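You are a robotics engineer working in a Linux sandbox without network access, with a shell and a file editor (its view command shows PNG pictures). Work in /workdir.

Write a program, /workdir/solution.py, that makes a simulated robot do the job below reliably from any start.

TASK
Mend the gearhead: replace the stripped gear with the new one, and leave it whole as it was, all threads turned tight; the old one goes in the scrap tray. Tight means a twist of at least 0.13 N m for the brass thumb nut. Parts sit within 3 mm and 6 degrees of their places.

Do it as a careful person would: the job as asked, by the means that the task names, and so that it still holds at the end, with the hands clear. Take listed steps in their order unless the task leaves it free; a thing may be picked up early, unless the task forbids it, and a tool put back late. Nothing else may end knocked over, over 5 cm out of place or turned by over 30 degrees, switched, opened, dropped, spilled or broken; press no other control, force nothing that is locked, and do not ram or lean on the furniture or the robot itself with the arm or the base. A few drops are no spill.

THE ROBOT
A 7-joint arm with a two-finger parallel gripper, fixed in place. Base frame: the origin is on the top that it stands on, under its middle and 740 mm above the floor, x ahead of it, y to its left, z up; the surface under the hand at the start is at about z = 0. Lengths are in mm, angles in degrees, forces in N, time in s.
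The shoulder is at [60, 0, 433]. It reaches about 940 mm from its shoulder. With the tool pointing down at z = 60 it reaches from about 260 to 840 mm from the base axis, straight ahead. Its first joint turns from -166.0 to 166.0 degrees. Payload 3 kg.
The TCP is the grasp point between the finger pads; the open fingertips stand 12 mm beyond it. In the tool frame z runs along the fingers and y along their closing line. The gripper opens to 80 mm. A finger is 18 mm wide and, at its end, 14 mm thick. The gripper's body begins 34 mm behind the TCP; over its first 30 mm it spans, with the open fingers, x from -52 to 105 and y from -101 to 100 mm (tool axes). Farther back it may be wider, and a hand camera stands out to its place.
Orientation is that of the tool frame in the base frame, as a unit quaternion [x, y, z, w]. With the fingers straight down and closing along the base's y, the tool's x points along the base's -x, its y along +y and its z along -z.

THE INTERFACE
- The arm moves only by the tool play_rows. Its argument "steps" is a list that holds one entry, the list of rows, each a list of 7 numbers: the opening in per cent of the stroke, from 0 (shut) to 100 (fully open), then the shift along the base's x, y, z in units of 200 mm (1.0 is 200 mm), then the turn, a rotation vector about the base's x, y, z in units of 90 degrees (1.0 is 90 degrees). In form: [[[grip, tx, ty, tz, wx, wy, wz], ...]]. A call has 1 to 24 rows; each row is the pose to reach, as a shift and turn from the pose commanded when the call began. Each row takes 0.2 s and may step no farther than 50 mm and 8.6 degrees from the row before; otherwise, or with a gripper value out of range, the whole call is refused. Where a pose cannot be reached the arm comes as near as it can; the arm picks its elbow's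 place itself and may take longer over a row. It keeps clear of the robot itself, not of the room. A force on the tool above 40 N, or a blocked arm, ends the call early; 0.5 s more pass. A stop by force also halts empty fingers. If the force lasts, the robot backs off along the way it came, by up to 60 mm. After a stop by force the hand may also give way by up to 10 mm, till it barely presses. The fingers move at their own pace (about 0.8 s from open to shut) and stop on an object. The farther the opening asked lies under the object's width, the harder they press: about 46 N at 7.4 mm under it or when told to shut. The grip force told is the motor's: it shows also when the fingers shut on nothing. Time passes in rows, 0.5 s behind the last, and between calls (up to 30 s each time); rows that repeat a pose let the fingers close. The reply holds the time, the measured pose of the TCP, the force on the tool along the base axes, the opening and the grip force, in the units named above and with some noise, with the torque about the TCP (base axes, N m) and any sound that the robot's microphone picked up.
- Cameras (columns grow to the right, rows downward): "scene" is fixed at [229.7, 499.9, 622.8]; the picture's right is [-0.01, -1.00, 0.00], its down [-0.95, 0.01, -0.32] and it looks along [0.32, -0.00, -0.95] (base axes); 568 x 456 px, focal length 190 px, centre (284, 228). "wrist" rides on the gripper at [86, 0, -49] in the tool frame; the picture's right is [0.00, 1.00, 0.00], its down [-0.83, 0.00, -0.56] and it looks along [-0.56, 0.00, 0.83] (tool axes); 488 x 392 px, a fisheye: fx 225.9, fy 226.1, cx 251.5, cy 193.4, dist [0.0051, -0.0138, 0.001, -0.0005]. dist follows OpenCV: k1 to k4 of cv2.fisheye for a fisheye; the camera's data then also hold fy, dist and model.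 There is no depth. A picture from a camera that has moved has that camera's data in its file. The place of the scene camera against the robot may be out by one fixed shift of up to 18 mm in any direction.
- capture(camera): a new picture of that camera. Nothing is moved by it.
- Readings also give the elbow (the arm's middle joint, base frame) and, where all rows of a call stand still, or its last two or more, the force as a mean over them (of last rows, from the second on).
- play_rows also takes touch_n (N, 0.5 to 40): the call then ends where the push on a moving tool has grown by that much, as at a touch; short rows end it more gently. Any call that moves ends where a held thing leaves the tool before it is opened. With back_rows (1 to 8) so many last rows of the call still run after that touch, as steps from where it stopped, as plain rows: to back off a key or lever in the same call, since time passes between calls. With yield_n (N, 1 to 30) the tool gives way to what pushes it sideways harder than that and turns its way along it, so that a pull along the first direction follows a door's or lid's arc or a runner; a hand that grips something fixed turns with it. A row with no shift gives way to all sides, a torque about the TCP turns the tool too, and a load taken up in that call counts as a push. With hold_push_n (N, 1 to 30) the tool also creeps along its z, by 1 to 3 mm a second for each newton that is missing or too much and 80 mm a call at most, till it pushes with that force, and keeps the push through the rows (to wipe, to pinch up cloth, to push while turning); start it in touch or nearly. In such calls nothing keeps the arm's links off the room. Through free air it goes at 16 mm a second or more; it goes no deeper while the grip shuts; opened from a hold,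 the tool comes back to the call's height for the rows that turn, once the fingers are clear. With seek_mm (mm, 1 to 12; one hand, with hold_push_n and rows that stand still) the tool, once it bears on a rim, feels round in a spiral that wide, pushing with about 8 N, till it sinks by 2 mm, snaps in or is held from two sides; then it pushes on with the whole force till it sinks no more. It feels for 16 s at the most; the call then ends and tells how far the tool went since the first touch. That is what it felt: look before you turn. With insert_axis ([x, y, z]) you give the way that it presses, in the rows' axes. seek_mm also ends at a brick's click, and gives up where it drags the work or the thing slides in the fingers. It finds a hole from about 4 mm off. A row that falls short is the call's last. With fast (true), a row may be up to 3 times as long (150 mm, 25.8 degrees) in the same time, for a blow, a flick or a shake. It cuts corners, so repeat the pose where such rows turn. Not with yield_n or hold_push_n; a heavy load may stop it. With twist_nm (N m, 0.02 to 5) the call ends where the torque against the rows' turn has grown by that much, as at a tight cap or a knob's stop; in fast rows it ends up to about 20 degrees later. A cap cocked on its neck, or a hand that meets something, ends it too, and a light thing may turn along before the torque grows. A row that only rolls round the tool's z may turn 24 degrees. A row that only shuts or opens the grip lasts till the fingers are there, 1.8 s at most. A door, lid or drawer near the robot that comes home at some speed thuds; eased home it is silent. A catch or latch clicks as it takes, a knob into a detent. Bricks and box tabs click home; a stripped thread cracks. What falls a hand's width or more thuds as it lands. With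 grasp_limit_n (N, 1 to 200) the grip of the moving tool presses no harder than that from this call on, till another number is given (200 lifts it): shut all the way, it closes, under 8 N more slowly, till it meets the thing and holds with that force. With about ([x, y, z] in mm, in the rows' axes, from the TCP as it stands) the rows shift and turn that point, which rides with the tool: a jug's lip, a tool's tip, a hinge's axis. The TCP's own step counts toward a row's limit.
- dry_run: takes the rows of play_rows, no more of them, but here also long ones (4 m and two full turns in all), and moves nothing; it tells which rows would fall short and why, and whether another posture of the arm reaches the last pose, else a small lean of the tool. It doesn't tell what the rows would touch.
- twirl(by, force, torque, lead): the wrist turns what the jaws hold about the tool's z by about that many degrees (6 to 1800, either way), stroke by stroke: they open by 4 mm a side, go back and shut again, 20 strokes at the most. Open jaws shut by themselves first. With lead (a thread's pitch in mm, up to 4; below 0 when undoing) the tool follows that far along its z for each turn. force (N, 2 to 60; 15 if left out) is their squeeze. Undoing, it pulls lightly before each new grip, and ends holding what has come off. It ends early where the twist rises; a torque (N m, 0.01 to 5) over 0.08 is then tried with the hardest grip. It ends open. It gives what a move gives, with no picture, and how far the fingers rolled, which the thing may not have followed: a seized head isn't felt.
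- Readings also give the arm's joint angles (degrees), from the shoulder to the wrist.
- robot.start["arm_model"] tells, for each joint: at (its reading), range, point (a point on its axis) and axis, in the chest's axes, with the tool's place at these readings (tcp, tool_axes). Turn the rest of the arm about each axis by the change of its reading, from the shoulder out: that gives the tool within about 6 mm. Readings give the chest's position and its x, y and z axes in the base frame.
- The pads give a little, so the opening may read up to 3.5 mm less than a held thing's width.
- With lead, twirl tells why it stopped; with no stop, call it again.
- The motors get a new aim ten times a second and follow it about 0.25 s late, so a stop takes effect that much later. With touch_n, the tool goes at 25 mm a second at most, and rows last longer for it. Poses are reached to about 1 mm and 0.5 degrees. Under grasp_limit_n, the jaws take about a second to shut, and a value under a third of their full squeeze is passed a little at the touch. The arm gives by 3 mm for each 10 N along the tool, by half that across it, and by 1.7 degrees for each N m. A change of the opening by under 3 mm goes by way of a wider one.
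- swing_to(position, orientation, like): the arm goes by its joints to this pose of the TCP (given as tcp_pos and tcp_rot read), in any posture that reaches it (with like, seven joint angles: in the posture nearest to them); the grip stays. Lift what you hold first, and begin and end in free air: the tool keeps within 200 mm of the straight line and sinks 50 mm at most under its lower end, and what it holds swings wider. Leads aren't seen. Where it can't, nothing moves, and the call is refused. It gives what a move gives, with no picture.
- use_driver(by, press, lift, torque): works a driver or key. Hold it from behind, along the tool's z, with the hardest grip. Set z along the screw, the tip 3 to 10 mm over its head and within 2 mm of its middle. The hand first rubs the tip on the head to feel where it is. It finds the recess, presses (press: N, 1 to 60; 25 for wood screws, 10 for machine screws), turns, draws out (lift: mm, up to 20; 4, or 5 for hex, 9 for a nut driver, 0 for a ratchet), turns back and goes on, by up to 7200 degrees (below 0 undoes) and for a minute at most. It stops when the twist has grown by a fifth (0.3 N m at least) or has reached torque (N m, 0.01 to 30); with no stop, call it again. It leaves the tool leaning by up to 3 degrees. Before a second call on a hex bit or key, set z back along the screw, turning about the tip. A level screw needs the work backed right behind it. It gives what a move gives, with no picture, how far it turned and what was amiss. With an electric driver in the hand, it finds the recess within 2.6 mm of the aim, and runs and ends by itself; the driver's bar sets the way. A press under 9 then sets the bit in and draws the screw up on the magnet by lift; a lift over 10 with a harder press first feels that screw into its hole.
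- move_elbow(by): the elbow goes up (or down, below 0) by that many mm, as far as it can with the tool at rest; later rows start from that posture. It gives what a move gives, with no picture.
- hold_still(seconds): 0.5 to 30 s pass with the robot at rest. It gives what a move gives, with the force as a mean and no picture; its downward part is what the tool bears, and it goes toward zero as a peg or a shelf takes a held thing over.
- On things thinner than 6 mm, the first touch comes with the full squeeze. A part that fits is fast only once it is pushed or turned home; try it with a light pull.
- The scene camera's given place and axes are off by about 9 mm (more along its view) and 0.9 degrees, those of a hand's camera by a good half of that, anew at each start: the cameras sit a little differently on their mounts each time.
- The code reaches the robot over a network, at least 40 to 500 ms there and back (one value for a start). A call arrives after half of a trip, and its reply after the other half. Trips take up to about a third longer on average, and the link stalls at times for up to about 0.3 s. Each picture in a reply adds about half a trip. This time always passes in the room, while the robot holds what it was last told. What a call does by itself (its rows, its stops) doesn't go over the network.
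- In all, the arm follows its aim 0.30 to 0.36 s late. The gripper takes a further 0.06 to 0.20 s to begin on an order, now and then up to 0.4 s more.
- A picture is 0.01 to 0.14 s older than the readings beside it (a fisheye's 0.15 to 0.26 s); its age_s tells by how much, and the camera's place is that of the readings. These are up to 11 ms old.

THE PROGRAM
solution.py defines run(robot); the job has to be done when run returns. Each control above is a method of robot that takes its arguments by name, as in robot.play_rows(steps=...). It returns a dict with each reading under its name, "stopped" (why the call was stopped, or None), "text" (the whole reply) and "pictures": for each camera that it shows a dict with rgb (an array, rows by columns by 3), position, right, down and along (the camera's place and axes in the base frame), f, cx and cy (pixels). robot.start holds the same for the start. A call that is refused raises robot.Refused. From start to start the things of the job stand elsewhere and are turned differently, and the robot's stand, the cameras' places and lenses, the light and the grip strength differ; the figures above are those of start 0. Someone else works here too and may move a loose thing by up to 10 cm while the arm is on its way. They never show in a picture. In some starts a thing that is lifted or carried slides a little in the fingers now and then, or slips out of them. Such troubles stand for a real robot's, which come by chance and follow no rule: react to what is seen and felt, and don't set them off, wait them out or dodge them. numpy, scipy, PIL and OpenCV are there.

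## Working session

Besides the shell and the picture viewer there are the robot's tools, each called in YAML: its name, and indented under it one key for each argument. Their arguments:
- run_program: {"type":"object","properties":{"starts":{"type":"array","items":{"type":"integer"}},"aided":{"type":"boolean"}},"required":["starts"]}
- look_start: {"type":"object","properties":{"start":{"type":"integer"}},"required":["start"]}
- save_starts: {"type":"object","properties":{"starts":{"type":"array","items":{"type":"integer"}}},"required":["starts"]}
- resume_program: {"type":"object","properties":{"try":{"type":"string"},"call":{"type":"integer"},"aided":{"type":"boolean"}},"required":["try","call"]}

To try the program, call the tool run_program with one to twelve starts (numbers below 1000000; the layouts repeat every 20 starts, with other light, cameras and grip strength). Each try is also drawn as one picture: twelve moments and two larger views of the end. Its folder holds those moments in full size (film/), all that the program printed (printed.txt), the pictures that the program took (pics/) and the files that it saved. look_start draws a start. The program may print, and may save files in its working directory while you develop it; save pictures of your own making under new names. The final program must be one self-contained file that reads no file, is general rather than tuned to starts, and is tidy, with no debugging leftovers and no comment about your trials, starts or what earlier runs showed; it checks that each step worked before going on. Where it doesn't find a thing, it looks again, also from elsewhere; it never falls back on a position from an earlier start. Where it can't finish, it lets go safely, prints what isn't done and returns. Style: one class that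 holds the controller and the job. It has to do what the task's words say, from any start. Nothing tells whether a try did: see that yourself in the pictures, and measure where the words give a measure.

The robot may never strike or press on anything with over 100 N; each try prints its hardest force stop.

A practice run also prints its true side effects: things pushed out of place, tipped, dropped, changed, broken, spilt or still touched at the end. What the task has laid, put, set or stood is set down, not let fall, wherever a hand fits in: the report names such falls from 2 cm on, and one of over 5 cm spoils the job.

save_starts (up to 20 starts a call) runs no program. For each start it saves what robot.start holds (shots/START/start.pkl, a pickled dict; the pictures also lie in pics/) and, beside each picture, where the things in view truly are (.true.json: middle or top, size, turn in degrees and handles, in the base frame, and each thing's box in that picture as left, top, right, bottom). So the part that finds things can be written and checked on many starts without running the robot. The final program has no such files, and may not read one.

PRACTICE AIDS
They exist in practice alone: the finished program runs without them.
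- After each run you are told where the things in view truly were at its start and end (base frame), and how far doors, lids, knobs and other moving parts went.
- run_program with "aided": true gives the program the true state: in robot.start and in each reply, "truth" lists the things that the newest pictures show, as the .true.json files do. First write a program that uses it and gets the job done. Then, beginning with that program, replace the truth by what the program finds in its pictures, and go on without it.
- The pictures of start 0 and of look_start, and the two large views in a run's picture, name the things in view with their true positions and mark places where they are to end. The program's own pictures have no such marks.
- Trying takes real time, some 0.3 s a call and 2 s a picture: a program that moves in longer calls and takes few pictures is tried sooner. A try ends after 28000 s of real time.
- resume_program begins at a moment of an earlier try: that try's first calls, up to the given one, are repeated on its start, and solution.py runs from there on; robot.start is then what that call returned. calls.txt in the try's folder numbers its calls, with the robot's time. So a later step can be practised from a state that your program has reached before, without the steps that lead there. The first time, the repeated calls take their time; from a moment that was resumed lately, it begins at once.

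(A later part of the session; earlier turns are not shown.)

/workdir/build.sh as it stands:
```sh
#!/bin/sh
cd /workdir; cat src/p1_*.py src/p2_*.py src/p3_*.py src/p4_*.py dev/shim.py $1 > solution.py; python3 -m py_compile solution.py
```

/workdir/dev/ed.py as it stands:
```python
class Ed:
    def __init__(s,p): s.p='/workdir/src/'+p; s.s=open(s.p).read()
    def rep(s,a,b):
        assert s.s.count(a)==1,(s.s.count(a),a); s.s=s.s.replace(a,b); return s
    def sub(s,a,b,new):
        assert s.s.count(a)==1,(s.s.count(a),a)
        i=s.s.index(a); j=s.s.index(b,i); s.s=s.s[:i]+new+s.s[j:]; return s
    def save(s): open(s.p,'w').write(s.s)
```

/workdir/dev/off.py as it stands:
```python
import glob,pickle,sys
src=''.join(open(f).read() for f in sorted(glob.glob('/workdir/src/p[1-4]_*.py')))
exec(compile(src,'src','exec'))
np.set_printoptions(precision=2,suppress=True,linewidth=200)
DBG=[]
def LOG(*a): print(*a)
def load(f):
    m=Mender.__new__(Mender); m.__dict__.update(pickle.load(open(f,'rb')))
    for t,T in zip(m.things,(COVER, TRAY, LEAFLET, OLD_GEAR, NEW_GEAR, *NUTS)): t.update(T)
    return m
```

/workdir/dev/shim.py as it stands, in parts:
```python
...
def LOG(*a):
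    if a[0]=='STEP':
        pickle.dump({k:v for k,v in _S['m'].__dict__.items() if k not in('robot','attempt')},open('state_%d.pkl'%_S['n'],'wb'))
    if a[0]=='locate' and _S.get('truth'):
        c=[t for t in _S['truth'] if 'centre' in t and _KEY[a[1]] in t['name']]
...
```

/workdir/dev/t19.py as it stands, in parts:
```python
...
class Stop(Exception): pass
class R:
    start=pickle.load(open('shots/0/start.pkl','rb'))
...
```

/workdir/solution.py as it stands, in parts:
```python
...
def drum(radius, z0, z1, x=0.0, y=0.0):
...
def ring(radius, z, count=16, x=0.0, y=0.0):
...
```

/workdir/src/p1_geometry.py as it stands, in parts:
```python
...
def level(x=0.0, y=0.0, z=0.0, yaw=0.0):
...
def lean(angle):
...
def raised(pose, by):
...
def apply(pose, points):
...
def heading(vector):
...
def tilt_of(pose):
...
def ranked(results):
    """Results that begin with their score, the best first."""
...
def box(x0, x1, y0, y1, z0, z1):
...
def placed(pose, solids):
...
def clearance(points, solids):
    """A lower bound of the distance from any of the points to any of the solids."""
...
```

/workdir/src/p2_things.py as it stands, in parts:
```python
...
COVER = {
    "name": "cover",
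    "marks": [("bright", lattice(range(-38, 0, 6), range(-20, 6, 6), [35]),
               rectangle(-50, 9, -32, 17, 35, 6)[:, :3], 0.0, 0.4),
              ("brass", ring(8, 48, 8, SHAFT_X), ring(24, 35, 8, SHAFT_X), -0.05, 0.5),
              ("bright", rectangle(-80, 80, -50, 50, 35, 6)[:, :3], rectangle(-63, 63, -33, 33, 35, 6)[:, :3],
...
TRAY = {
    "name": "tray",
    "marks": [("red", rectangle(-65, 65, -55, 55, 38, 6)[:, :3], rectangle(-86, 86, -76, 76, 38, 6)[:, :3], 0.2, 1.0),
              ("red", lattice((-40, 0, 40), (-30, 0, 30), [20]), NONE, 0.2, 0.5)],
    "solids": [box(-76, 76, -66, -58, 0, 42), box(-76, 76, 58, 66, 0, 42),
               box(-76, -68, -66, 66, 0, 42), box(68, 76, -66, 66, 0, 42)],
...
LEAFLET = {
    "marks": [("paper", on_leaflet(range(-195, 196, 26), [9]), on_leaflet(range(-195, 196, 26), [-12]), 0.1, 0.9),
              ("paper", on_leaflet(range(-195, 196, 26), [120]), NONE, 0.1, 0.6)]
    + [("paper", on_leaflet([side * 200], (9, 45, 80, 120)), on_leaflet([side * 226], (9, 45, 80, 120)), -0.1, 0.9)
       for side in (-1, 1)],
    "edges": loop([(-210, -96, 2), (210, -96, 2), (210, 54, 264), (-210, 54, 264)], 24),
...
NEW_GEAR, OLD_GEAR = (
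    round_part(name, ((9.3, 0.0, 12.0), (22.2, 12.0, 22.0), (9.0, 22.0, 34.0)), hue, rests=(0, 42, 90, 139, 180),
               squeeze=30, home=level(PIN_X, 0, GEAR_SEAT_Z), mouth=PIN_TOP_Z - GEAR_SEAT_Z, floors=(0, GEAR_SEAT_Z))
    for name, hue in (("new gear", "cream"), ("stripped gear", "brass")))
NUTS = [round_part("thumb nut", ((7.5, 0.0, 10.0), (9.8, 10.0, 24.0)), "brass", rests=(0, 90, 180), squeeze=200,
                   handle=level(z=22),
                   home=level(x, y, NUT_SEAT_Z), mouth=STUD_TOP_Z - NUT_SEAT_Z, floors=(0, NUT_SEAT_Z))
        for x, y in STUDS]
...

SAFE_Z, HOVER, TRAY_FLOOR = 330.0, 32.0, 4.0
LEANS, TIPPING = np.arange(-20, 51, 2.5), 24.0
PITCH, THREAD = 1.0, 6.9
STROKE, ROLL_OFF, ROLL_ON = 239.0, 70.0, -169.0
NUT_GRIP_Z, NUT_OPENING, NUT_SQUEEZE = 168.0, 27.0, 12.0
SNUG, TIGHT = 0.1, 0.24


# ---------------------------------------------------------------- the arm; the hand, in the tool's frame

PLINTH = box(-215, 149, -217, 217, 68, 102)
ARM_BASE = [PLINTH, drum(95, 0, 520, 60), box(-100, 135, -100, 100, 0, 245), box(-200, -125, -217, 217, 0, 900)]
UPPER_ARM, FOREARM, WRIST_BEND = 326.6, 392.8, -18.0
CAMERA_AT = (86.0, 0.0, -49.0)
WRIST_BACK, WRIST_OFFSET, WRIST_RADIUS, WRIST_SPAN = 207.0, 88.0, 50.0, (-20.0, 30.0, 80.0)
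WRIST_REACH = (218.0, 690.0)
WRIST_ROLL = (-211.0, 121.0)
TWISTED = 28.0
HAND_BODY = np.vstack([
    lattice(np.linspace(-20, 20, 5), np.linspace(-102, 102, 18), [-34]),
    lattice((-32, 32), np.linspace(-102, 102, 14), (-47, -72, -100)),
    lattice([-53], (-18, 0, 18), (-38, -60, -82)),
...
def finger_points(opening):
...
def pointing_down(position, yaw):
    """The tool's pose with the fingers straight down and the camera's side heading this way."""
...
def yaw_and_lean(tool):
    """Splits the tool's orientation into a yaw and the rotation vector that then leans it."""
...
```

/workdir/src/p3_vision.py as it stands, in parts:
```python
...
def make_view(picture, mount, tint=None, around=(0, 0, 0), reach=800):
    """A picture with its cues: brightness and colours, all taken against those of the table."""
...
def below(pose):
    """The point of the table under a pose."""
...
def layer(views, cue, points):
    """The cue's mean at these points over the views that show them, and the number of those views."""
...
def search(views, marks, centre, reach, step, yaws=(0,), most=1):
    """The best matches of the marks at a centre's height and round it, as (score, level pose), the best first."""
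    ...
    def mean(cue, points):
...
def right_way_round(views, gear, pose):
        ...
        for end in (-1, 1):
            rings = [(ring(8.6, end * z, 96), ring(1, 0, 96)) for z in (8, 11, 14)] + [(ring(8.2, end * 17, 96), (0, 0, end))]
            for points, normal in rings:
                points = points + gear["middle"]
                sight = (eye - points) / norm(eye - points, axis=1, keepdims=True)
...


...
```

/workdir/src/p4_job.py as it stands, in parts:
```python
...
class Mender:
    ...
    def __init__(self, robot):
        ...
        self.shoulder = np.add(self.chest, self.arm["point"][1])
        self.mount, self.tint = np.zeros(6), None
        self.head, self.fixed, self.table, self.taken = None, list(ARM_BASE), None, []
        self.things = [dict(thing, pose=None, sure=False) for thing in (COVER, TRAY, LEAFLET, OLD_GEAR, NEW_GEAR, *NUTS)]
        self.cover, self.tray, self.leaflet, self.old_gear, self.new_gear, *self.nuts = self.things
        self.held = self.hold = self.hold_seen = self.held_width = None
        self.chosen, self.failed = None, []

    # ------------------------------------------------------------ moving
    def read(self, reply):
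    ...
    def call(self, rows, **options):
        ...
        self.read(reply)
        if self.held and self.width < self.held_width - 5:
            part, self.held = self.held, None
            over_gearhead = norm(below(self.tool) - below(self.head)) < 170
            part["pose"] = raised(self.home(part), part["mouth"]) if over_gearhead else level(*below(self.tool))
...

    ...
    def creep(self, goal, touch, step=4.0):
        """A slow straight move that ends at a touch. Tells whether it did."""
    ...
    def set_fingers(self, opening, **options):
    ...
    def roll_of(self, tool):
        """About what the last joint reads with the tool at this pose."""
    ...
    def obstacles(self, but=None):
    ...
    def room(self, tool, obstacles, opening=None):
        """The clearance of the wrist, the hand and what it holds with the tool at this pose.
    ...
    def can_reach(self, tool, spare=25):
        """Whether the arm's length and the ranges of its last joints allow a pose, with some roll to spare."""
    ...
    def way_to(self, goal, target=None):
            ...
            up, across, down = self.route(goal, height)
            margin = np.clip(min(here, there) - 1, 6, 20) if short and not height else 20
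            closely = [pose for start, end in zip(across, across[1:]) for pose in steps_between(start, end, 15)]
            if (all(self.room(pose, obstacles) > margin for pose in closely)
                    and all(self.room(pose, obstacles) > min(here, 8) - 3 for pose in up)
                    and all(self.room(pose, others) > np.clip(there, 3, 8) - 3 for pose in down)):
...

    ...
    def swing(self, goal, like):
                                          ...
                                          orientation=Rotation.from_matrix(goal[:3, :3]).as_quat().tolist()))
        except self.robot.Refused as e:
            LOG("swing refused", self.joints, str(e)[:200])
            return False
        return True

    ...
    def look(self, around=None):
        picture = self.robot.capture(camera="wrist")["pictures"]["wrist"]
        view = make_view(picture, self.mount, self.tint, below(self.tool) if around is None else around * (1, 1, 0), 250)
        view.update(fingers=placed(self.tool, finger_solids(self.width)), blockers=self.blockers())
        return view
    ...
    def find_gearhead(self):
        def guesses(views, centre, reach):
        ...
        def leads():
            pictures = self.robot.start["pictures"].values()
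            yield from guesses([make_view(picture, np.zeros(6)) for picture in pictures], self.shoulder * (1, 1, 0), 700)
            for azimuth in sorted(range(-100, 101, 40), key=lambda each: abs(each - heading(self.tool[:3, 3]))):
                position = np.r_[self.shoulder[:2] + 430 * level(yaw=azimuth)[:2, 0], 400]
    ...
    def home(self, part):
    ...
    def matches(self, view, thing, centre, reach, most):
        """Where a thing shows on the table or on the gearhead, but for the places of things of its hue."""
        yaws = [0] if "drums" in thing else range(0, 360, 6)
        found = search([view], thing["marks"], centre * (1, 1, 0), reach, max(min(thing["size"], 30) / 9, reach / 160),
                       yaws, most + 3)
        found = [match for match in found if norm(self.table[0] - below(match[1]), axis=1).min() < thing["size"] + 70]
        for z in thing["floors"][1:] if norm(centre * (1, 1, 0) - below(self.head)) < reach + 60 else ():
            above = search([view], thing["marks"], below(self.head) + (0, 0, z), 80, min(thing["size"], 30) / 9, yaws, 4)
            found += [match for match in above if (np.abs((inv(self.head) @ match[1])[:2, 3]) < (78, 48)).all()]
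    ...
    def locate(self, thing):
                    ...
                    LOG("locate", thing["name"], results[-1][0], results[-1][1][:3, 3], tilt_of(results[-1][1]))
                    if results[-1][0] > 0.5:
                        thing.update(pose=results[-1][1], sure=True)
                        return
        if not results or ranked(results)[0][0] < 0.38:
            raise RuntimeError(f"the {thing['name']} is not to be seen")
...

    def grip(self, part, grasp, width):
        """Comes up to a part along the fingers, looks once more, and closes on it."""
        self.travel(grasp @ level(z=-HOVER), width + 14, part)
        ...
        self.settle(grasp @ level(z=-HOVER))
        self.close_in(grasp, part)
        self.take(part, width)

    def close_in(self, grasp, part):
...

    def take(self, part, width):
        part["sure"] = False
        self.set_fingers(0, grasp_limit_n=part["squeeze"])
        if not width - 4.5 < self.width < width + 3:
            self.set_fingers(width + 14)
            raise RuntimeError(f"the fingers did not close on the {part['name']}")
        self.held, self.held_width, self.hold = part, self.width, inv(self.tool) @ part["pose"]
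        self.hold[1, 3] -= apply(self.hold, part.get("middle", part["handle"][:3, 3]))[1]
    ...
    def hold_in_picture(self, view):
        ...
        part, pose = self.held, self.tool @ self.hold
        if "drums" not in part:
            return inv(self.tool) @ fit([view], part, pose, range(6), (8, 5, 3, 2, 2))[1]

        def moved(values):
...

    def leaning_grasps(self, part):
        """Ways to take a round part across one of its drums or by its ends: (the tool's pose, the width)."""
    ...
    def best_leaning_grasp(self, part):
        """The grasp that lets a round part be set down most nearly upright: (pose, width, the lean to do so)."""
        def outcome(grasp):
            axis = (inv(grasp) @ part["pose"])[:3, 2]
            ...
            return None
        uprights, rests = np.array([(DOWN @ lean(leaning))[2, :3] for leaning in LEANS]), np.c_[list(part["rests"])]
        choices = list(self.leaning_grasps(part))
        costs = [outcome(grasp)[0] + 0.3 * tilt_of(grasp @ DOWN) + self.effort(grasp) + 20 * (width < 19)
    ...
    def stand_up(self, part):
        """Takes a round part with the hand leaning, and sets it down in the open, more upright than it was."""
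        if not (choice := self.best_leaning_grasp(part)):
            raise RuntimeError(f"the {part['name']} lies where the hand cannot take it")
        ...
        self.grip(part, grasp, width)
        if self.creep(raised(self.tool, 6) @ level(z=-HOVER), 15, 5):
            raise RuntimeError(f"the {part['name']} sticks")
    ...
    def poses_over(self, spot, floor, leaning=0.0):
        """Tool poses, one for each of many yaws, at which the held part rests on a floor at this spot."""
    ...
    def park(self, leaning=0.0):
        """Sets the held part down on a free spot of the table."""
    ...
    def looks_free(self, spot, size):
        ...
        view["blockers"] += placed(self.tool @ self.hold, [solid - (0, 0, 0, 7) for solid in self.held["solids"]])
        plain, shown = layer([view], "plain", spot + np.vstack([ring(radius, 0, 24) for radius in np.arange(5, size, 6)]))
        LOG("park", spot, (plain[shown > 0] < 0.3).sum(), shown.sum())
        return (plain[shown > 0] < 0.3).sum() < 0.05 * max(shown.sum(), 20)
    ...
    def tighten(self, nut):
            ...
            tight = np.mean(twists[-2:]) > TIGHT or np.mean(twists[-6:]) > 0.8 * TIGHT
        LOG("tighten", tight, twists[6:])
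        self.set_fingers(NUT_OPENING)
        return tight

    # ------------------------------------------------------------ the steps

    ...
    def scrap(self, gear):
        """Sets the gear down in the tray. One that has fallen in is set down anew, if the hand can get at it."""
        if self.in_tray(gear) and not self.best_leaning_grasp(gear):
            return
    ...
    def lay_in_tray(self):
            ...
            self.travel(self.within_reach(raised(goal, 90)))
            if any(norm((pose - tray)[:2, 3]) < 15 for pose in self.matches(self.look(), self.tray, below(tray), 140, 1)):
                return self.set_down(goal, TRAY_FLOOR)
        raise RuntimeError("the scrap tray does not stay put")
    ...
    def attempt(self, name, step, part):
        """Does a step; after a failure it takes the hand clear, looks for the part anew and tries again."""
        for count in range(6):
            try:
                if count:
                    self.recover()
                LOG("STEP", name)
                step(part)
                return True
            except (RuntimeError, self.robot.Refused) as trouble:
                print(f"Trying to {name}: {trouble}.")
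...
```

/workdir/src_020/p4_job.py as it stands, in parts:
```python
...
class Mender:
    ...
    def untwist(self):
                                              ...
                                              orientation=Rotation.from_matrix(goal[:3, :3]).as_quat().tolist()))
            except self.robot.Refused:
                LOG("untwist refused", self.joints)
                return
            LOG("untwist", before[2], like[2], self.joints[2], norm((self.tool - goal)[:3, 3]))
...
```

```bash
cd /workdir && awk '$1>=243 && $1<=253' runs/035_start73/trace.txt | sed 's/{.position.*}//' | cut -c1-230; grep -A8 '^\[247' runs/035_start73/log.txt | cut -c1-200; for s in 41 52; do grep -v -e untwist -e results runs/035_start$s/log.txt | grep -B3 -A4 'not where' | cut -c1-150; done
```

```text
243 pic 53 []
244 play_ 12  t 573.4 [378.4, 162.5, 113.6] yaw 4.1 [-0.2 -0.1] F [-0.46, 0.16, -0.2] Tz 0.02 w 29.9 0.0 j [18, 20, 2, 158, -31, 2, -134]  
245 pic 54 [('new gear', [504.0, 52.0, 115.0], 0), ('gearhead co', [495.0, 42.0, 130.0], 0), ('brass thumb', [435.0, 166.0, 12.0], 0), ('gearhead ca', [494.0, 43.0, 83.0], 0)]
246 play_ 13  t 577.8 [423.7, 172.4, 136.5] yaw -55.9 [ 0.1 -0.1] F [-0.02, 0.23, -0.18] Tz 0.0 w 29.9 0.0 j [18, 18, 5, 154, -10, 9, -92]  
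247 pic 55 [('new gear', [504.0, 52.0, 115.0], 0), ('gearhead co', [495.0, 42.0, 130.0], 0), ('brass thumb', [435.0, 166.0, 12.0], 0), ('gearhead ca', [494.0, 43.0, 83.0], 0)]
248 play_ 22  t 584.8 [434.5, 167.1, 151.5] yaw 141.0 [ 0.  -0.3] F [-0.4, -0.5, 0.2] Tz 0.02 w 33.8 0.0 j [55, 17, -25, 152, 30, 14, 41]  
249 play_ 6  t 586.8 [436.4, 166.1, 152.4] yaw 109.8 [-0. -0.] F [0.01, 0.12, -0.19] Tz 0.0 w 33.8 0.1 j [61, 18, -30, 151, 36, 16, 68]  
250 swing   t 588.8 [436.6, 166.6, 152.4] yaw 109.7 [-0.   0.2] F [0.5, 0.4, -0.8] Tz -0.01 w 33.8 0.0 j [27, 15, -3, 153, 3, 12, 92]  
251 play_ 6  t 590.8 [435.0, 165.2, 54.1] yaw 110.2 [-0. -0.] F [0.49, 0.12, -0.3] Tz 0.0 w 33.8 0.1 j [25, 34, 0, 147, 5, -1, 89]  
252 pic 56 [('new gear', [504.0, 52.0, 115.0], 0), ('gearhead co', [495.0, 42.0, 130.0], 0), ('brass thumb', [356.0, 141.0, 10.0], 90), ('gearhead ca', [494.0, 43.0, 83.0], 0)]
253 play_ 9 {'touch_n': 20} t 593.6 [435.0, 166.3, 98.8] yaw 110.2 [-0. -0.] F [-0.2, -0.6, -0.1] Tz -0.01 w 33.8 0.0 j [26, 26, -1, 150, 6, 4, 89]  
[247 578s p55]   results [(0.8, 0)]
[247 578s p55] locate thumb nut 0.798 [434.83 165.63   0.  ] 0.000 TRUE [435.0, 166.0, 12.0] 0 -111.000
[252 591s p56] sighting thumb nut 0.166 [431.83 180.63   0.  ] [-3. 15.  0.]
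[252 591s p56] TROUBLE the thumb nut is not where it was
[253 594s p56] STEP tighten the first thumb nut
[257 599s p58]   results [(0.66, 90), (0.6, 88)]
[257 599s p58] locate thumb nut 0.662 [343.28 141.44   9.8 ] 90.000 TRUE [356.0, 141.0, 10.0] 90 -93.000
[257 599s p58] stand_up (np.float64(175.0), array([-0.44, -4.98, -0.  ])) 19.600 -5.000 30.337
[259 606s p59] sighting thumb nut 0.766 [342.91 141.69   9.8 ] [-0.38  0.25  0.  ]
[266 616s p60]   TRUE in hand thumb nut [ 5.4 -0.3  5. ] 88
[131 373s p30] locate new gear 0.819 [378.58 391.82   0.  ] 0.000 TRUE [378.0, 393.0, 17.0] 0 160.000
[131 373s p30] stand_up (np.float64(180.0), array([ 0. , 27.5,  0. ])) 18.000 27.500 7.898
[134 394s p31] sighting new gear 0.134 [368.71 386.32   0.  ] [-9.88 -5.5   0.  ]
[134 394s p31] TROUBLE the new gear is not where it was
[135 397s p31] STEP fit the new gear
[139 403s p33] locate new gear 0.849 [371.51 442.8    0.  ] 0.000 TRUE [372.0, 444.0, 17.0] 0 160.000
[139 403s p33] stand_up (np.float64(180.0), array([ 0., 30.,  0.])) 18.000 30.000 7.431
[142 419s p34] sighting new gear 0.887 [371.64 443.05   0.  ] [0.12 0.25 0.  ]
[117 360s p22] STEP fit the new gear
[121 374s p24] locate new gear 0.742 [397.24 355.04   0.  ] 0.000 TRUE [396.0, 356.0, 17.0] 0 -122.000
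[123 380s p25] sighting new gear 0.149 [400.24 371.54   0.  ] [ 3.  16.5  0. ]
[123 380s p25] TROUBLE the new gear is not where it was
[124 384s p25] STEP fit the new gear
[128 390s p27] locate new gear 0.793 [401.65 408.44   0.  ] 0.000 TRUE [401.0, 408.0, 17.0] 0 -122.000
[130 395s p28] sighting new gear 0.416 [401.77 408.06   0.  ] [ 0.12 -0.38  0.  ]
[136 407s p29]   TRUE in hand new gear [ 1.5  0.2 18.1] 0
```

```bash
cd /workdir && python3 - <<'E'
import sys; sys.path.insert(0,'dev')
from ed import Ed
e=Ed('p4_job.py')
e.rep('''            margin = np.clip(min(here, there) - 1, 6, 20) if short and not height else 20
''','''            margin = np.clip(min(here, there) - 1, 6, 20) if short and not height else 20
            if height > SAFE_Z:
                margin = min(self.room(up[-1], obstacles) - 2, margin)
''')
e.rep('''                    if results[-1][0] > 0.5:
''','''                    at_home = norm((results[-1][1] - self.home(thing))[:3, 3]) < 3
                    if results[-1][0] > (0.38 if at_home and "drums" in thing else 0.5):
''')
e.rep("ranked(results)[0][0] < 0.38:","ranked(results)[0][0] < 0.45:")
e.sub('''    def leaning_grasps(self, part):''','''        def outcome(grasp):''','''    def holds_of(self, part):
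        """Holds across a round part's drums or by its ends: (the point between the fingers, the width, the yaw)."""
        pose, first, widest, last = part["pose"], part["drums"][0], part["drums"][1], part["drums"][-1]
        tilt, azimuth = tilt_of(pose), heading(pose[:, 2])
        across = azimuth + np.array([0, 180]) if 15 < tilt < 165 else range(0, 360, 10)
        holds = [(np.mean(ends), 2 * radius, across) for radius, *ends in {widest, last if tilt < 90 else first}]
        if abs(tilt - 90) < 15:
            holds.append((last[2] / 2, last[2], azimuth + np.array([90, 270])))
        return [(apply(pose, (0, 0, z)), width, yaw) for z, width, yaws in holds for yaw in yaws]

    def loose_holds_of(self, part):
        """Holds from all sides, in which the part turns to suit the fingers as they close."""
        for yaw in range(0, 360, 10):
            points = apply(level(yaw=-yaw) @ part["pose"], part["points"])
            yield apply(level(yaw=yaw), (points.min(axis=0) + points.max(axis=0)) / 2), np.ptp(points[:, 1]), yaw

    def leaning_grasps(self, part, holds):
        """The deepest grasp for each hold and each lean of the hand: (the tool's pose, the width)."""
        floor = box(-2000, 2000, -2000, 2000, -9, apply(part["pose"], part["points"])[:, 2].min() + 2)
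        solids = [floor] + placed(part["pose"], part["solids"])
        for point, width, yaw in holds:
            fingers = finger_points(width + 4)
            for leaning in LEANS:
                for back in (2, 4, 6, 8, 10, 11.5):
                    grasp = pointing_down(point, yaw) @ lean(leaning) @ level(z=-back)
                    if clearance(apply(grasp, fingers), solids) > 0.5:
                        yield grasp, width
                        break

    def best_leaning_grasp(self, part, holds):
        """The grasp that lets a round part be set down most nearly upright: (pose, width, the lean to do so)."""
''')
e.rep('''        if "drums" not in part:
            return None
        uprights, rests''','''        uprights, rests''')
e.rep("choices = list(self.leaning_grasps(part))","choices = list(self.leaning_grasps(part, holds))")
e.sub('''        if not (choice := self.best_leaning_grasp(part)):''','''        if self.creep(raised(self.tool, 6) @ level(z=-HOVER), 15, 5):''','''        if choice := "drums" in part and self.best_leaning_grasp(part, self.holds_of(part)):
            grasp, width, leaning = choice
            LOG("stand_up", yaw_and_lean(grasp), width, leaning, self.room(grasp, self.obstacles(part), width + 14))
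            self.grip(part, grasp, width)
        elif choice := "drums" in part and self.best_leaning_grasp(part, self.loose_holds_of(part)):
            grasp, width, leaning = *choice[:2], heading(grasp_lean)
            self.grip(part, grasp, width, width - 15)
        else:
            raise RuntimeError(f"the {part['name']} lies where the hand cannot take it")
'''.replace("grasp, width, leaning = *choice[:2], heading(grasp_lean)","(grasp, width, _), leaning = choice, np.degrees(np.arcsin(choice[0][2, 0]))\n            LOG(\"fetch\", yaw_and_lean(grasp), width, leaning, self.room(grasp, self.obstacles(part), width + 14))"))
e.rep('''    def grip(self, part, grasp, width):
        """Comes up to a part along the fingers, looks once more, and closes on it."""''','''    def grip(self, part, grasp, width, give=4.5):
        """Comes up to a part along the fingers, looks once more, and closes on it."""''')
e.rep('''        self.close_in(grasp, part)
        self.take(part, width)
''','''        self.close_in(grasp, part)
        self.take(part, width, give)
''')
e.rep('''    def take(self, part, width):
''','''    def take(self, part, width, give=4.5):
        """Shuts the fingers on a part; they may end so much under the width that it should have."""
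''')
e.rep("if not width - 4.5 < self.width","if not width - give < self.width")
e.rep("not self.best_leaning_grasp(gear):","not self.best_leaning_grasp(gear, self.holds_of(gear)):")
e.save()
E
cat > dev/t29.py <<'E'
exec(open('dev/off.py').read())
import time
for l in (-20,0,30): print(l,np.degrees(np.arcsin((pointing_down((0,0,0),40)@lean(l))[2,0])))
m=load('runs/035_start73/state_298.pkl')
g=m.nuts[0]; print((inv(m.head)@g['pose'])[:3,3],heading((inv(m.head)@g['pose'])[:,2]))
t=time.time(); print(m.best_leaning_grasp(g,m.holds_of(g)),time.time()-t)
t=time.time(); c=m.best_leaning_grasp(g,m.loose_holds_of(g)); print(c and (yaw_and_lean(inv(m.head)@c[0]),c[1:],m.room(c[0],m.obstacles(g),c[1]+14)),time.time()-t)
for t in m.things: print(t['name'] if 'name' in t else 'leaflet',(inv(m.head)@t['pose'])[:3,3],heading((inv(m.head)@t['pose'])[:,0]))
ob=m.obstacles(g)
R=ranked((m.room(p,ob,w+14),m.can_reach(p,0),round(m.roll_of(p)),w,yaw_and_lean(inv(m.head)@p)) for p,w in m.leaning_grasps(g,m.loose_holds_of(g)))
print(len(R)); [print(r) for r in R[:8]]
E
python3 dev/t29.py
```

```text
-20 -19.999999999999996
0 0.0
30 29.999999999999996
[-117.77  -37.78    9.8 ] 139.7087280443203
None 0.5260372161865234
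((np.float64(174.7087280443203), array([-0.92, -9.96, -0.  ])), (np.float64(27.93716483862471), np.float64(-10.0)), np.float64(2.2071317849328693)) 5.026962518692017
cover [  0.   0. 106.] 5.887670153704417e-15
tray [-250.55   43.35    0.  ] 176.70872804432034
leaflet [116.83 231.26   0.  ] 8.714447462751458
stripped gear [-249.9    43.43    4.  ] 134.7087280443203
new gear [-13.68  -0.07  98.  ] -0.2962513534108889
thumb nut [-117.77  -37.78    9.8 ] 139.7087280443203
thumb nut [-243.26 -134.35    1.1 ] 36.06143146132876
972
(np.float64(3.1925038020904566), np.False_, -220, np.float64(29.582521411808955), (np.float64(-165.2912719556797), array([  3.81, -14.51,   0.  ])))
(np.float64(2.8033846199240315), np.False_, -220, np.float64(29.582521411808955), (np.float64(-165.2912719556797), array([  3.17, -12.09,   0.  ])))
(np.float64(2.4235288600347076), np.False_, 130, np.float64(29.062682816993743), (np.float64(-155.2912719556797), array([ 4.18, -9.08,  0.  ])))
(np.float64(2.341755428578608), np.False_, 130, np.float64(29.062682816993743), (np.float64(-155.2912719556797), array([  5.23, -11.36,   0.  ])))
(np.float64(2.277461646129211), np.False_, 131, np.float64(29.062682816993743), (np.float64(-155.2912719556797), array([  6.27, -13.63,   0.  ])))
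(np.float64(2.2071317849328693), np.True_, -202, np.float64(27.93716483862471), (np.float64(174.7087280443203), array([-0.92, -9.96, -0.  ])))
(np.float64(2.173504212966691), np.True_, -202, np.float64(27.93716483862471), (np.float64(174.7087280443203), array([ -1.15, -12.45,  -0.  ])))
(np.float64(2.147514018871732), np.True_, -201, np.float64(27.93716483862471), (np.float64(174.7087280443203), array([ -1.38, -14.94,  -0.  ])))
```

```bash
cd /workdir && python3 dev/mkres.py runs/035_start73 298 7 1
```

```text
(no output)
```

resume_program:
  try: "runs/035_start73"
  call: 298
  aided: true

```text
start 73: the program ran to its end; ended at 969 s after 121 calls; force stops 0; side effects: none; picture: runs/037_start73/film.png
truly, at the start (base frame, mm): steel output gear middle [478.0, 26.0, 134.0], turned -135.0 degrees; new gear middle [267.0, -51.0, 17.0], turned 20.0 degrees; gearhead cover middle [495.0, 43.0, 130.0], turned -135.0 degrees; brass thumb nut middle [554.0, 63.0, 153.0], turned -135.0 degrees; brass thumb nut middle [436.0, 22.0, 153.0], turned -135.0 degrees; scrap tray top [700.0, 191.0, 4.0], turned -135.0 degrees; mounting block middle [467.0, 269.0, 10.0], turned -122.0 degrees; gearhead case middle [495.0, 43.0, 83.0], turned -135.0 degrees
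truly, at the end (base frame, mm): steel output gear middle [478.0, 26.0, 134.0], turned -135.0 degrees; gearhead cover middle [494.0, 43.0, 130.0], turned -135.0 degrees; brass thumb nut middle [553.0, 63.0, 153.0], turned -29.0 degrees; brass thumb nut middle [570.0, 309.0, 12.0], turned -86.0 degrees; stripped gear middle [700.0, 190.0, 21.0], turned -75.0 degrees; scrap tray top [700.0, 191.0, 4.0], turned -135.0 degrees; gearhead case middle [494.0, 43.0, 83.0], turned -135.0 degrees; leaflet middle [574.0, -200.0, 133.0], turned -124.0 degrees; scrap tray middle [700.0, 191.0, 20.0], turned -135.0 degrees; mounting block middle [467.0, 269.0, 10.0], turned -122.0 degrees
Trying to tighten the first thumb nut: the thumb nut has left the fingers.
Not done: tighten the second thumb nut
sim 969 s, real 613 s, cpu 27
```

```bash
cd /workdir && d=$(ls -d runs/* | tail -1); grep -v results $d/log.txt | cut -c1-170 | head -50
```

```text
[0 0s p-1] STEP tighten the first thumb nut
[4 714s p1] locate thumb nut 0.632 [438.26 165.46   9.8 ] 90.000 TRUE [447.0, 175.0, 10.0] 90 -43.000
[4 714s p1] stand_up (np.float64(-40.00000000000002), array([-25.71, -30.64,  -0.  ])) 24.000 0.000 26.483
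[6 721s p2] sighting thumb nut 0.610 [438.76 165.59   9.8 ] [0.5  0.12 0.  ]
[13 732s p3]   TRUE in hand thumb nut [-0.9 -0.1 11.8] 91
[13 732s p3] untwist skipped -47.800 0.000 92.932
[15 737s p4] park [524.14 372.24   0.  ] 0 96
[17 741s p4] set_down 0.198
[23 749s p6] locate thumb nut 0.716 [528.28 367.53   9.8 ] 90.000 TRUE [520.0, 376.0, 10.0] 90 45.000
[23 749s p6] stand_up (np.float64(135.0), array([-14.14, -14.14,  -0.  ])) 19.600 50.000 45.733
[26 759s p7] sighting thumb nut 0.811 [527.65 368.03   9.8 ] [-0.62  0.5   0.  ]
[32 768s p8]   TRUE in hand thumb nut [-5.5  0.2  9.8] 90
[34 776s p8]   TRUE in hand thumb nut [-83.1 -36.2  64.1] 90
[34 776s p8] TROUBLE the thumb nut has left the fingers
[36 780s p8] STEP tighten the first thumb nut
[40 786s p10] locate thumb nut 0.705 [560.04 215.08   9.8 ] 90.000 TRUE [549.0, 217.0, 10.0] 90 81.000
[40 786s p10] stand_up (np.float64(80.0), array([14.77, -2.6 ,  0.  ])) 24.000 0.000 3.193
[43 795s p11] sighting thumb nut 0.601 [560.04 215.58   9.8 ] [0.  0.5 0. ]
[49 804s p12]   TRUE in hand thumb nut [-0.6  0.2  8.2] 89
[51 809s p13] park [524.14 372.24   0.  ] 0 96
[53 813s p13] set_down 0.484
[59 821s p15] locate thumb nut 0.612 [526.51 376.99   9.8 ] 90.000 TRUE [525.0, 366.0, 10.0] 90 166.000
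[59 821s p15] stand_up (np.float64(-105.00000000000001), array([19.32, -5.18,  0.  ])) 19.600 50.000 15.772
[61 828s p16] sighting thumb nut 0.857 [526.76 376.11   9.8 ] [ 0.25 -0.88  0.  ]
[67 837s p17]   TRUE in hand thumb nut [-6.3  0.  11.7] 90
[68 841s p17]   TRUE in hand thumb nut [-6.7  0.1 11.1] 20
[69 841s p18] park [434.14 162.24   0.  ] 0 0
[71 846s p18] set_down 1.281
[77 857s p20] locate thumb nut 0.832 [429.75 166.52   0.  ] 0.000 TRUE [431.0, 167.0, 12.0] 0 138.000
[79 860s p21] sighting thumb nut 0.871 [429.75 166.39   0.  ] [ 0.   -0.12  0.  ]
[86 870s p22]   TRUE in hand thumb nut [-1.1  0.2  9.1] 0
[89 879s p23] slide thumb nut [-0.12  0.   -0.62] [-0. -3.  0.]
[93 885s p23] seat 3.000 [ 2.9 -0.5 -0.6]
[94 890s p23] seek -0.898 [ 1.78  0.9  -0.9 ]
[95 891s p23] seat -0.898 [ 0.1 -0.3  1.2]
[108 949s p23] snug 9 0.180 -82.780
[114 957s p23] tighten True [0.1, 0.24, 0.25]
[120 964s p25]   at home 0.613 [0.   0.   0.25]
[120 964s p25] locate thumb nut 0.653 [552.33  62.94 141.  ] 0.000 TRUE [553.0, 63.0, 153.0] 0 -29.000
```

```bash
cd /workdir && python3 - <<'E'
import sys; sys.path.insert(0,'dev')
from ed import Ed
e=Ed('p4_job.py')
e.rep('''        self.chosen, self.failed = None, []
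''','''        self.chosen, self.failed, self.slips = None, [], 0
''')
e.rep('''            part, self.held = self.held, None
            over_gearhead''','''            part, self.held, self.chosen = self.held, None, None
            self.slips += 1
            over_gearhead''')
e.rep('''        """Does a step; after a failure it takes the hand clear, looks for the part anew and tries again."""
        for count in range(6):
''','''        """Does a step; after a failure it takes the hand clear, looks for the part anew and tries again.

        Tries in which the part slipped out of the fingers count for less than other failures.
        """
        self.slips = 0
        for count in range(20):
            if count - self.slips >= 6:
                break
''')
e.save()
E
sed -n '/def stand_up/,/def poses_over/p' src/p4_job.py; cat dev/drops.py; ./build.sh dev/drops.py && echo built
```

```text
    def stand_up(self, part):
        """Takes a round part with the hand leaning, and sets it down in the open, more upright than it was."""
        if choice := "drums" in part and self.best_leaning_grasp(part, self.holds_of(part)):
            grasp, width, leaning = choice
            LOG("stand_up", yaw_and_lean(grasp), width, leaning, self.room(grasp, self.obstacles(part), width + 14))
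            self.grip(part, grasp, width)
        elif choice := "drums" in part and self.best_leaning_grasp(part, self.loose_holds_of(part)):
            (grasp, width, _), leaning = choice, np.degrees(np.arcsin(choice[0][2, 0]))
            LOG("fetch", yaw_and_lean(grasp), width, leaning, self.room(grasp, self.obstacles(part), width + 14))
            self.grip(part, grasp, width, width - 15)
        else:
            raise RuntimeError(f"the {part['name']} lies where the hand cannot take it")
        if self.creep(raised(self.tool, 6) @ level(z=-HOVER), 15, 5):
            raise RuntimeError(f"the {part['name']} sticks")
        self.park(leaning)

    def poses_over(self, spot, floor, leaning=0.0):

_R={'n':0}
def DROPS(name):
    if 'rng' not in _R: _R['rng']=np.random.default_rng(int(np.asarray(_S['m'].robot.start['pictures']['wrist']['rgb']).sum()))
    r=_R['rng']
    if _R['n']>=3 or r.random()>(0.35 if 'nut' in name else 0.5): return 10**6
    _R['n']+=1
    return int(r.integers(3,42))
built
```

```bash
cd /workdir && ./build.sh && for d in runs/035_start{41,42,63,73} runs/037* runs/025_start{28,30}; do for n in $(grep 'TROUBLE.*left the' $d/log.txt | sed 's/^\[\([0-9]*\).*/\1/'); do awk -v n=$n '$1==n' $d/trace.txt | sed 's/.* Tz / /; s/ j \[[^]]*\]//' | cut -c1-150; done; done; awk 'length>120 {print FILENAME": "FNR": "length}' src/*.py; grep -n 'LOG' src/*.py | grep -v '^[^:]*:[0-9]*: *LOG(.*)$'
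```

```text
 0.01 w 0.0 25.1 stopped in row 6: the held thing left the tool; the commanded pose is now the measured one heard: thud
 0.0 w 0.1 28.7 stopped in row 7: the held thing left the tool; the commanded pose is now the measured one heard: thud
 -0.02 w 0.2 28.9  
 -0.04 w 0.1 28.9 stopped in row 9: the held thing left the tool; the commanded pose is now the measured one 
 -0.04 w 0.0 28.9  heard: thud
 -0.01 w 0.0 28.5 stopped in row 7: the held thing left the tool; the commanded pose is now the measured one 
 -0.01 w 0.1 28.7 stopped in row 1: the held thing left the tool; the commanded pose is now the measured one 
 0.01 w 0.0 13.0 stopped in row 9: the held thing left the tool; the commanded pose is now the measured one heard: thud
 0.02 w 0.2 28.9 stopped in row 9: the held thing left the tool; the commanded pose is now the measured one 
 -0.02 w 0.1 28.8 stopped in row 7: the held thing left the tool; the commanded pose is now the measured one 
 -0.03 w 0.2 28.5 stopped in row 15: the held thing left the tool; the commanded pose is now the measured on 
 -0.03 w 0.0 29.0 stopped in row 18: the held thing left the tool; the commanded pose is now the measured on 
 -0.01 w 0.0 31.4  
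 -0.01 w 0.2 23.1 stopped in row 10: the held thing left the tool; the commanded pose is now the measured on heard: thud
 -0.01 w 11.5 38.7  
 0.01 w 0.2 29.2 stopped in row 9: the held thing left the tool; the commanded pose is now the measured one 
src/p3_vision.py: 350: 126
src/p4_job.py: 16: 121
src/p4_job.py: 282: 121
src/p4_job.py: 325: 121
src/p4_job.py: 431: 121
src/p4_job.py: 722: 122
src/p4_job.py: 885: 122
```

```bash
cd /workdir && python3 - <<'E'
import sys; sys.path.insert(0,'dev')
from ed import Ed
e=Ed('p4_job.py')
e.rep("self.held = self.hold = self.hold_seen = self.held_width = None","self.held = self.hold = self.hold_seen = self.least_width = None")
e.rep("self.width < self.held_width - 5:","self.width < self.least_width:")
e.rep('''self.held, self.held_width, self.hold = part, self.width, inv(self.tool) @ part["pose"]''','''self.held, self.least_width, self.hold = part, width - give - 1.5, inv(self.tool) @ part["pose"]''')
e.sub('''        """Takes a round part with the hand leaning, and sets it down in the open, more upright than it was."""''','''    def poses_over(''','''        """Takes a round part with the hand leaning, and sets it down in the open, more upright if the hold allows."""
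        firm = "drums" in part and self.best_leaning_grasp(part, self.holds_of(part))
        choice = firm or "drums" in part and self.best_leaning_grasp(part, self.loose_holds_of(part))
        if not choice:
            raise RuntimeError(f"the {part['name']} lies where the hand cannot take it")
        grasp, width, leaning = choice
        LOG("stand_up" if firm else "fetch", yaw_and_lean(grasp), width, leaning, self.room(grasp, self.obstacles(part), width + 14))
        self.grip(part, grasp, width, PAD_GIVE if firm else width - 15)
        if self.creep(raised(self.tool, 6) @ level(z=-HOVER), 15, 5):
            raise RuntimeError(f"the {part['name']} sticks")
        self.park(leaning if firm else np.degrees(np.arcsin(grasp[2, 0])))

''')
e.rep("def grip(self, part, grasp, width, give=4.5):","def grip(self, part, grasp, width, give=PAD_GIVE):")
e.rep("def take(self, part, width, give=4.5):","def take(self, part, width, give=PAD_GIVE):")
e.rep('''        except self.robot.Refused as e:
            LOG("swing refused", self.joints, str(e)[:200])
''','''        except self.robot.Refused:
            LOG("swing refused", self.joints)
''')
e.rep('''        self.things = [dict(thing, pose=None, sure=False) for thing in (COVER, TRAY, LEAFLET, OLD_GEAR, NEW_GEAR, *NUTS)]
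''','''        self.things = [dict(thing, pose=None, sure=False)
                       for thing in (COVER, TRAY, LEAFLET, OLD_GEAR, NEW_GEAR, *NUTS)]
''')
e.rep('''        view = make_view(picture, self.mount, self.tint, below(self.tool) if around is None else around * (1, 1, 0), 250)
''','''        around = below(self.tool) if around is None else around * (1, 1, 0)
        view = make_view(picture, self.mount, self.tint, around, 250)
''')
e.rep('''            pictures = self.robot.start["pictures"].values()
            yield from guesses([make_view(picture, np.zeros(6)) for picture in pictures], self.shoulder * (1, 1, 0), 700)
''','''            views = [make_view(picture, np.zeros(6)) for picture in self.robot.start["pictures"].values()]
            yield from guesses(views, self.shoulder * (1, 1, 0), 700)
''')
e.rep('''        found = search([view], thing["marks"], centre * (1, 1, 0), reach, max(min(thing["size"], 30) / 9, reach / 160),
                       yaws, most + 3)
''','''        step = min(thing["size"], 30) / 9
        found = search([view], thing["marks"], centre * (1, 1, 0), reach, max(step, reach / 160), yaws, most + 3)
''')
e.rep('''(0, 0, z), 80, min(thing["size"], 30) / 9, yaws, 4)''','''(0, 0, z), 80, step, yaws, 4)''')
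e.rep('''        plain, shown = layer([view], "plain", spot + np.vstack([ring(radius, 0, 24) for radius in np.arange(5, size, 6)]))
''','''        disc = np.vstack([ring(radius, 0, 24) for radius in np.arange(5, size, 6)])
        plain, shown = layer([view], "plain", spot + disc)
''')
e.rep('''            if any(norm((pose - tray)[:2, 3]) < 15 for pose in self.matches(self.look(), self.tray, below(tray), 140, 1)):
''','''            seen = self.matches(self.look(), self.tray, below(tray), 140, 1)
            if any(norm((pose - tray)[:2, 3]) < 15 for pose in seen):
''')
e.rep('''        LOG("tighten", tight, twists[6:])
        self.set_fingers(NUT_OPENING)
''','''        LOG("tighten", tight, twists[6:])
        self.set_fingers(NUT_OPENING)
        if tight:
            print(f"A thumb nut is tight at {np.mean(twists[-2:]):.2f} N m.")
''')
e.save()
e=Ed('p3_vision.py')
e.rep('''            rings = [(ring(8.6, end * z, 96), ring(1, 0, 96)) for z in (8, 11, 14)] + [(ring(8.2, end * 17, 96), (0, 0, end))]
            for points, normal in rings:
''','''            flank = [(ring(8.6, end * z, 96), ring(1, 0, 96)) for z in (8, 11, 14)]
            for points, normal in flank + [(ring(8.2, end * 17, 96), (0, 0, end))]:
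''').save()
e=Ed('p2_things.py')
e.sub('''SAFE_Z, HOVER, TRAY_FLOOR = ''','''HAND_BODY = np.vstack([''','''SAFE_Z, HOVER, TRAY_FLOOR = 330.0, 32.0, 4.0
PAD_GIVE = 4.5                                  # how far the opening may read under a held part's width
LEANS = np.arange(-20, 51, 2.5)                 # the leans at which the hand can work near the table
TIPPING = 24.0                                  # a part set down within this tilt of a rest settles on it
PITCH, THREAD = 1.0, 6.9                        # the studs' pitch, and how far a thumb nut screws down
STROKE, ROLL_OFF, ROLL_ON = 239.0, 70.0, -169.0  # one turn of the wrist, and the rolls at which it begins
NUT_GRIP_Z, NUT_OPENING, NUT_SQUEEZE = 168.0, 27.0, 12.0
SNUG, TIGHT = 0.1, 0.24                         # twists in N m; the hand's reading lies above the thread's


# ---------------------------------------------------------------- the arm; the hand, in the tool's frame

PLINTH = box(-215, 149, -217, 217, 68, 102)
ARM_BASE = [PLINTH, drum(95, 0, 520, 60), box(-100, 135, -100, 100, 0, 245), box(-200, -125, -217, 217, 0, 900)]
UPPER_ARM, FOREARM = 326.6, 392.8
CAMERA_AT = (86.0, 0.0, -49.0)
WRIST_BACK, WRIST_OFFSET, WRIST_RADIUS, WRIST_SPAN = 207.0, 88.0, 50.0, (-20.0, 30.0, 80.0)
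WRIST_REACH = (218.0, 690.0)                    # its distance from the shoulder
WRIST_BEND, WRIST_ROLL = -18.0, (-211.0, 121.0)  # the sixth joint's least reading, and the seventh's range
TWISTED = 28.0                                  # the third joint's reading from which it is turned back
''').save()
E
cat > final.sh <<'E'
#!/bin/sh
cd /workdir; cat src/p1_*.py src/p2_*.py src/p3_*.py src/p4_*.py | grep -v '^ *LOG(.*)$' > solution.py; python3 -m py_compile solution.py
E
chmod +x final.sh; ./final.sh; wc -l solution.py; grep -n 'LOG' solution.py; awk 'length>120 {print FNR": "length}' solution.py; python3 -m pyflakes solution.py 2>&1 | head; sed -n '/def untwist/,/def best_pose/p' solution.py; ./build.sh
```

```text
1618 solution.py
python3.13: No module named pyflakes
    def untwist(self):
        """The upper arm twists as the hand moves about; this turns it back in steps, with the tool in its place."""
        def misfit(others):
            error = back @ self.tool_at(np.insert(others, 2, twist))
            return np.r_[error[:3, 3], 5 * turn_of(error)]

        goal = self.tool
        for _ in range(6):
            if abs(self.joints[2]) < TWISTED:
                return
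            back, twist = inv(self.tool_at(self.joints)), self.joints[2] - np.sign(self.joints[2]) * TWISTED
            solution = least_squares(misfit, np.delete(self.joints, 2))
            like = np.insert(solution.x, 2, twist)
            sway = norm((back @ self.tool_at((like + self.joints) / 2))[:3, 3])
            before = self.joints[2]
            if solution.cost > 1 or sway + 5 > self.room(self.tool, self.obstacles()):
                return
            if not self.swing(goal, like) or abs(self.joints[2] - before) < 2:
                return

    def best_pose(self, poses, costs, but=None, openings=None, least=12.0):
```

```bash
cd /workdir && python3 - <<'E'
import sys; sys.path.insert(0,'dev')
from ed import Ed
e=Ed('p4_job.py')
e.rep('''            views = [make_view(picture, np.zeros(6)) for picture in self.robot.start["pictures"].values()]
            yield from guesses(views, self.shoulder * (1, 1, 0), 700)
''','''            views, self.first_views = self.first_views, []
            yield from guesses(views, self.shoulder * (1, 1, 0), 700)
''')
e.rep('''        self.mount, self.tint = np.zeros(6), None
''','''        self.troubles = (RuntimeError, ValueError, IndexError, cv2.error, robot.Refused)
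        self.mount, self.tint = np.zeros(6), None
        self.first_views = [make_view(picture, np.zeros(6)) for picture in robot.start["pictures"].values()]
''')
e.s=e.s.replace("except (RuntimeError, self.robot.Refused) as trouble:","except self.troubles as trouble:")
e.save()
E
sed -i "s/if k not in('robot','attempt')}/if k not in('robot','attempt','troubles','first_views')}/" dev/shim.py
sed -i "s/^class R:$/class R:\n    Refused=RuntimeError/" dev/t19.py
grep -n 'troubles' src/p4_job.py; sed -n '/^def make_view/,/^def colour_cast/p' src/p3_vision.py | sed -n 12,24p; ./build.sh
```

```text
14:        self.troubles = (RuntimeError, ValueError, IndexError, cv2.error, robot.Refused)
970:            except self.troubles as trouble:
991:        except self.troubles as trouble:
998:        except self.troubles as trouble:
    if view.get("model") == "fisheye":
        view["open"][int(view["cy"] + 0.27 * view["f"]):] = 0
    red, green, blue = np.log(cv2.GaussianBlur(rgb, (0, 0), 0.7) + 4).transpose(2, 0, 1)
    colours = (red + green) / 2 - blue, red - green
    ground = project(view, grid_round(around, reach, 8))
    ground = ground[pick(view["open"], ground) > 0.9].round().astype(int)[:, ::-1].T
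    samples = np.stack([image[tuple(ground)] for image in (green, *colours)], axis=1)
    if tint is None:
        tint = table_tint(samples[samples[:, 0] > np.log(45), 1:], colour_cast(view, colours))
    table = samples[norm(samples[:, 1:] - tint, axis=1) < 0.025, 0]
    bright = green - np.float32(np.median(table if len(table) > 20 else green))
    yellow, red = colours[0] - np.float32(tint[0]), colours[1] - np.float32(tint[1])
    view.update(tint=tint, bright=bright, red=red.clip(0, 1),
```

```bash
cd /workdir && python3 - <<'E'
import sys; sys.path.insert(0,'dev')
from ed import Ed
e=Ed('p4_job.py')
e.rep('''            views, self.first_views = self.first_views, []
''','''            views, self.first_pictures = [make_view(picture, np.zeros(6)) for picture in self.first_pictures], []
''')
e.rep('''        self.first_views = [make_view(picture, np.zeros(6)) for picture in robot.start["pictures"].values()]
''','''        self.first_pictures = list(robot.start["pictures"].values())
''')
e.save()
E
sed -i "s/'first_views'/'first_pictures'/" dev/shim.py; ./build.sh; grep -c DROPS solution.py; grep -n 'def DROPS' solution.py
```

```text
3
```

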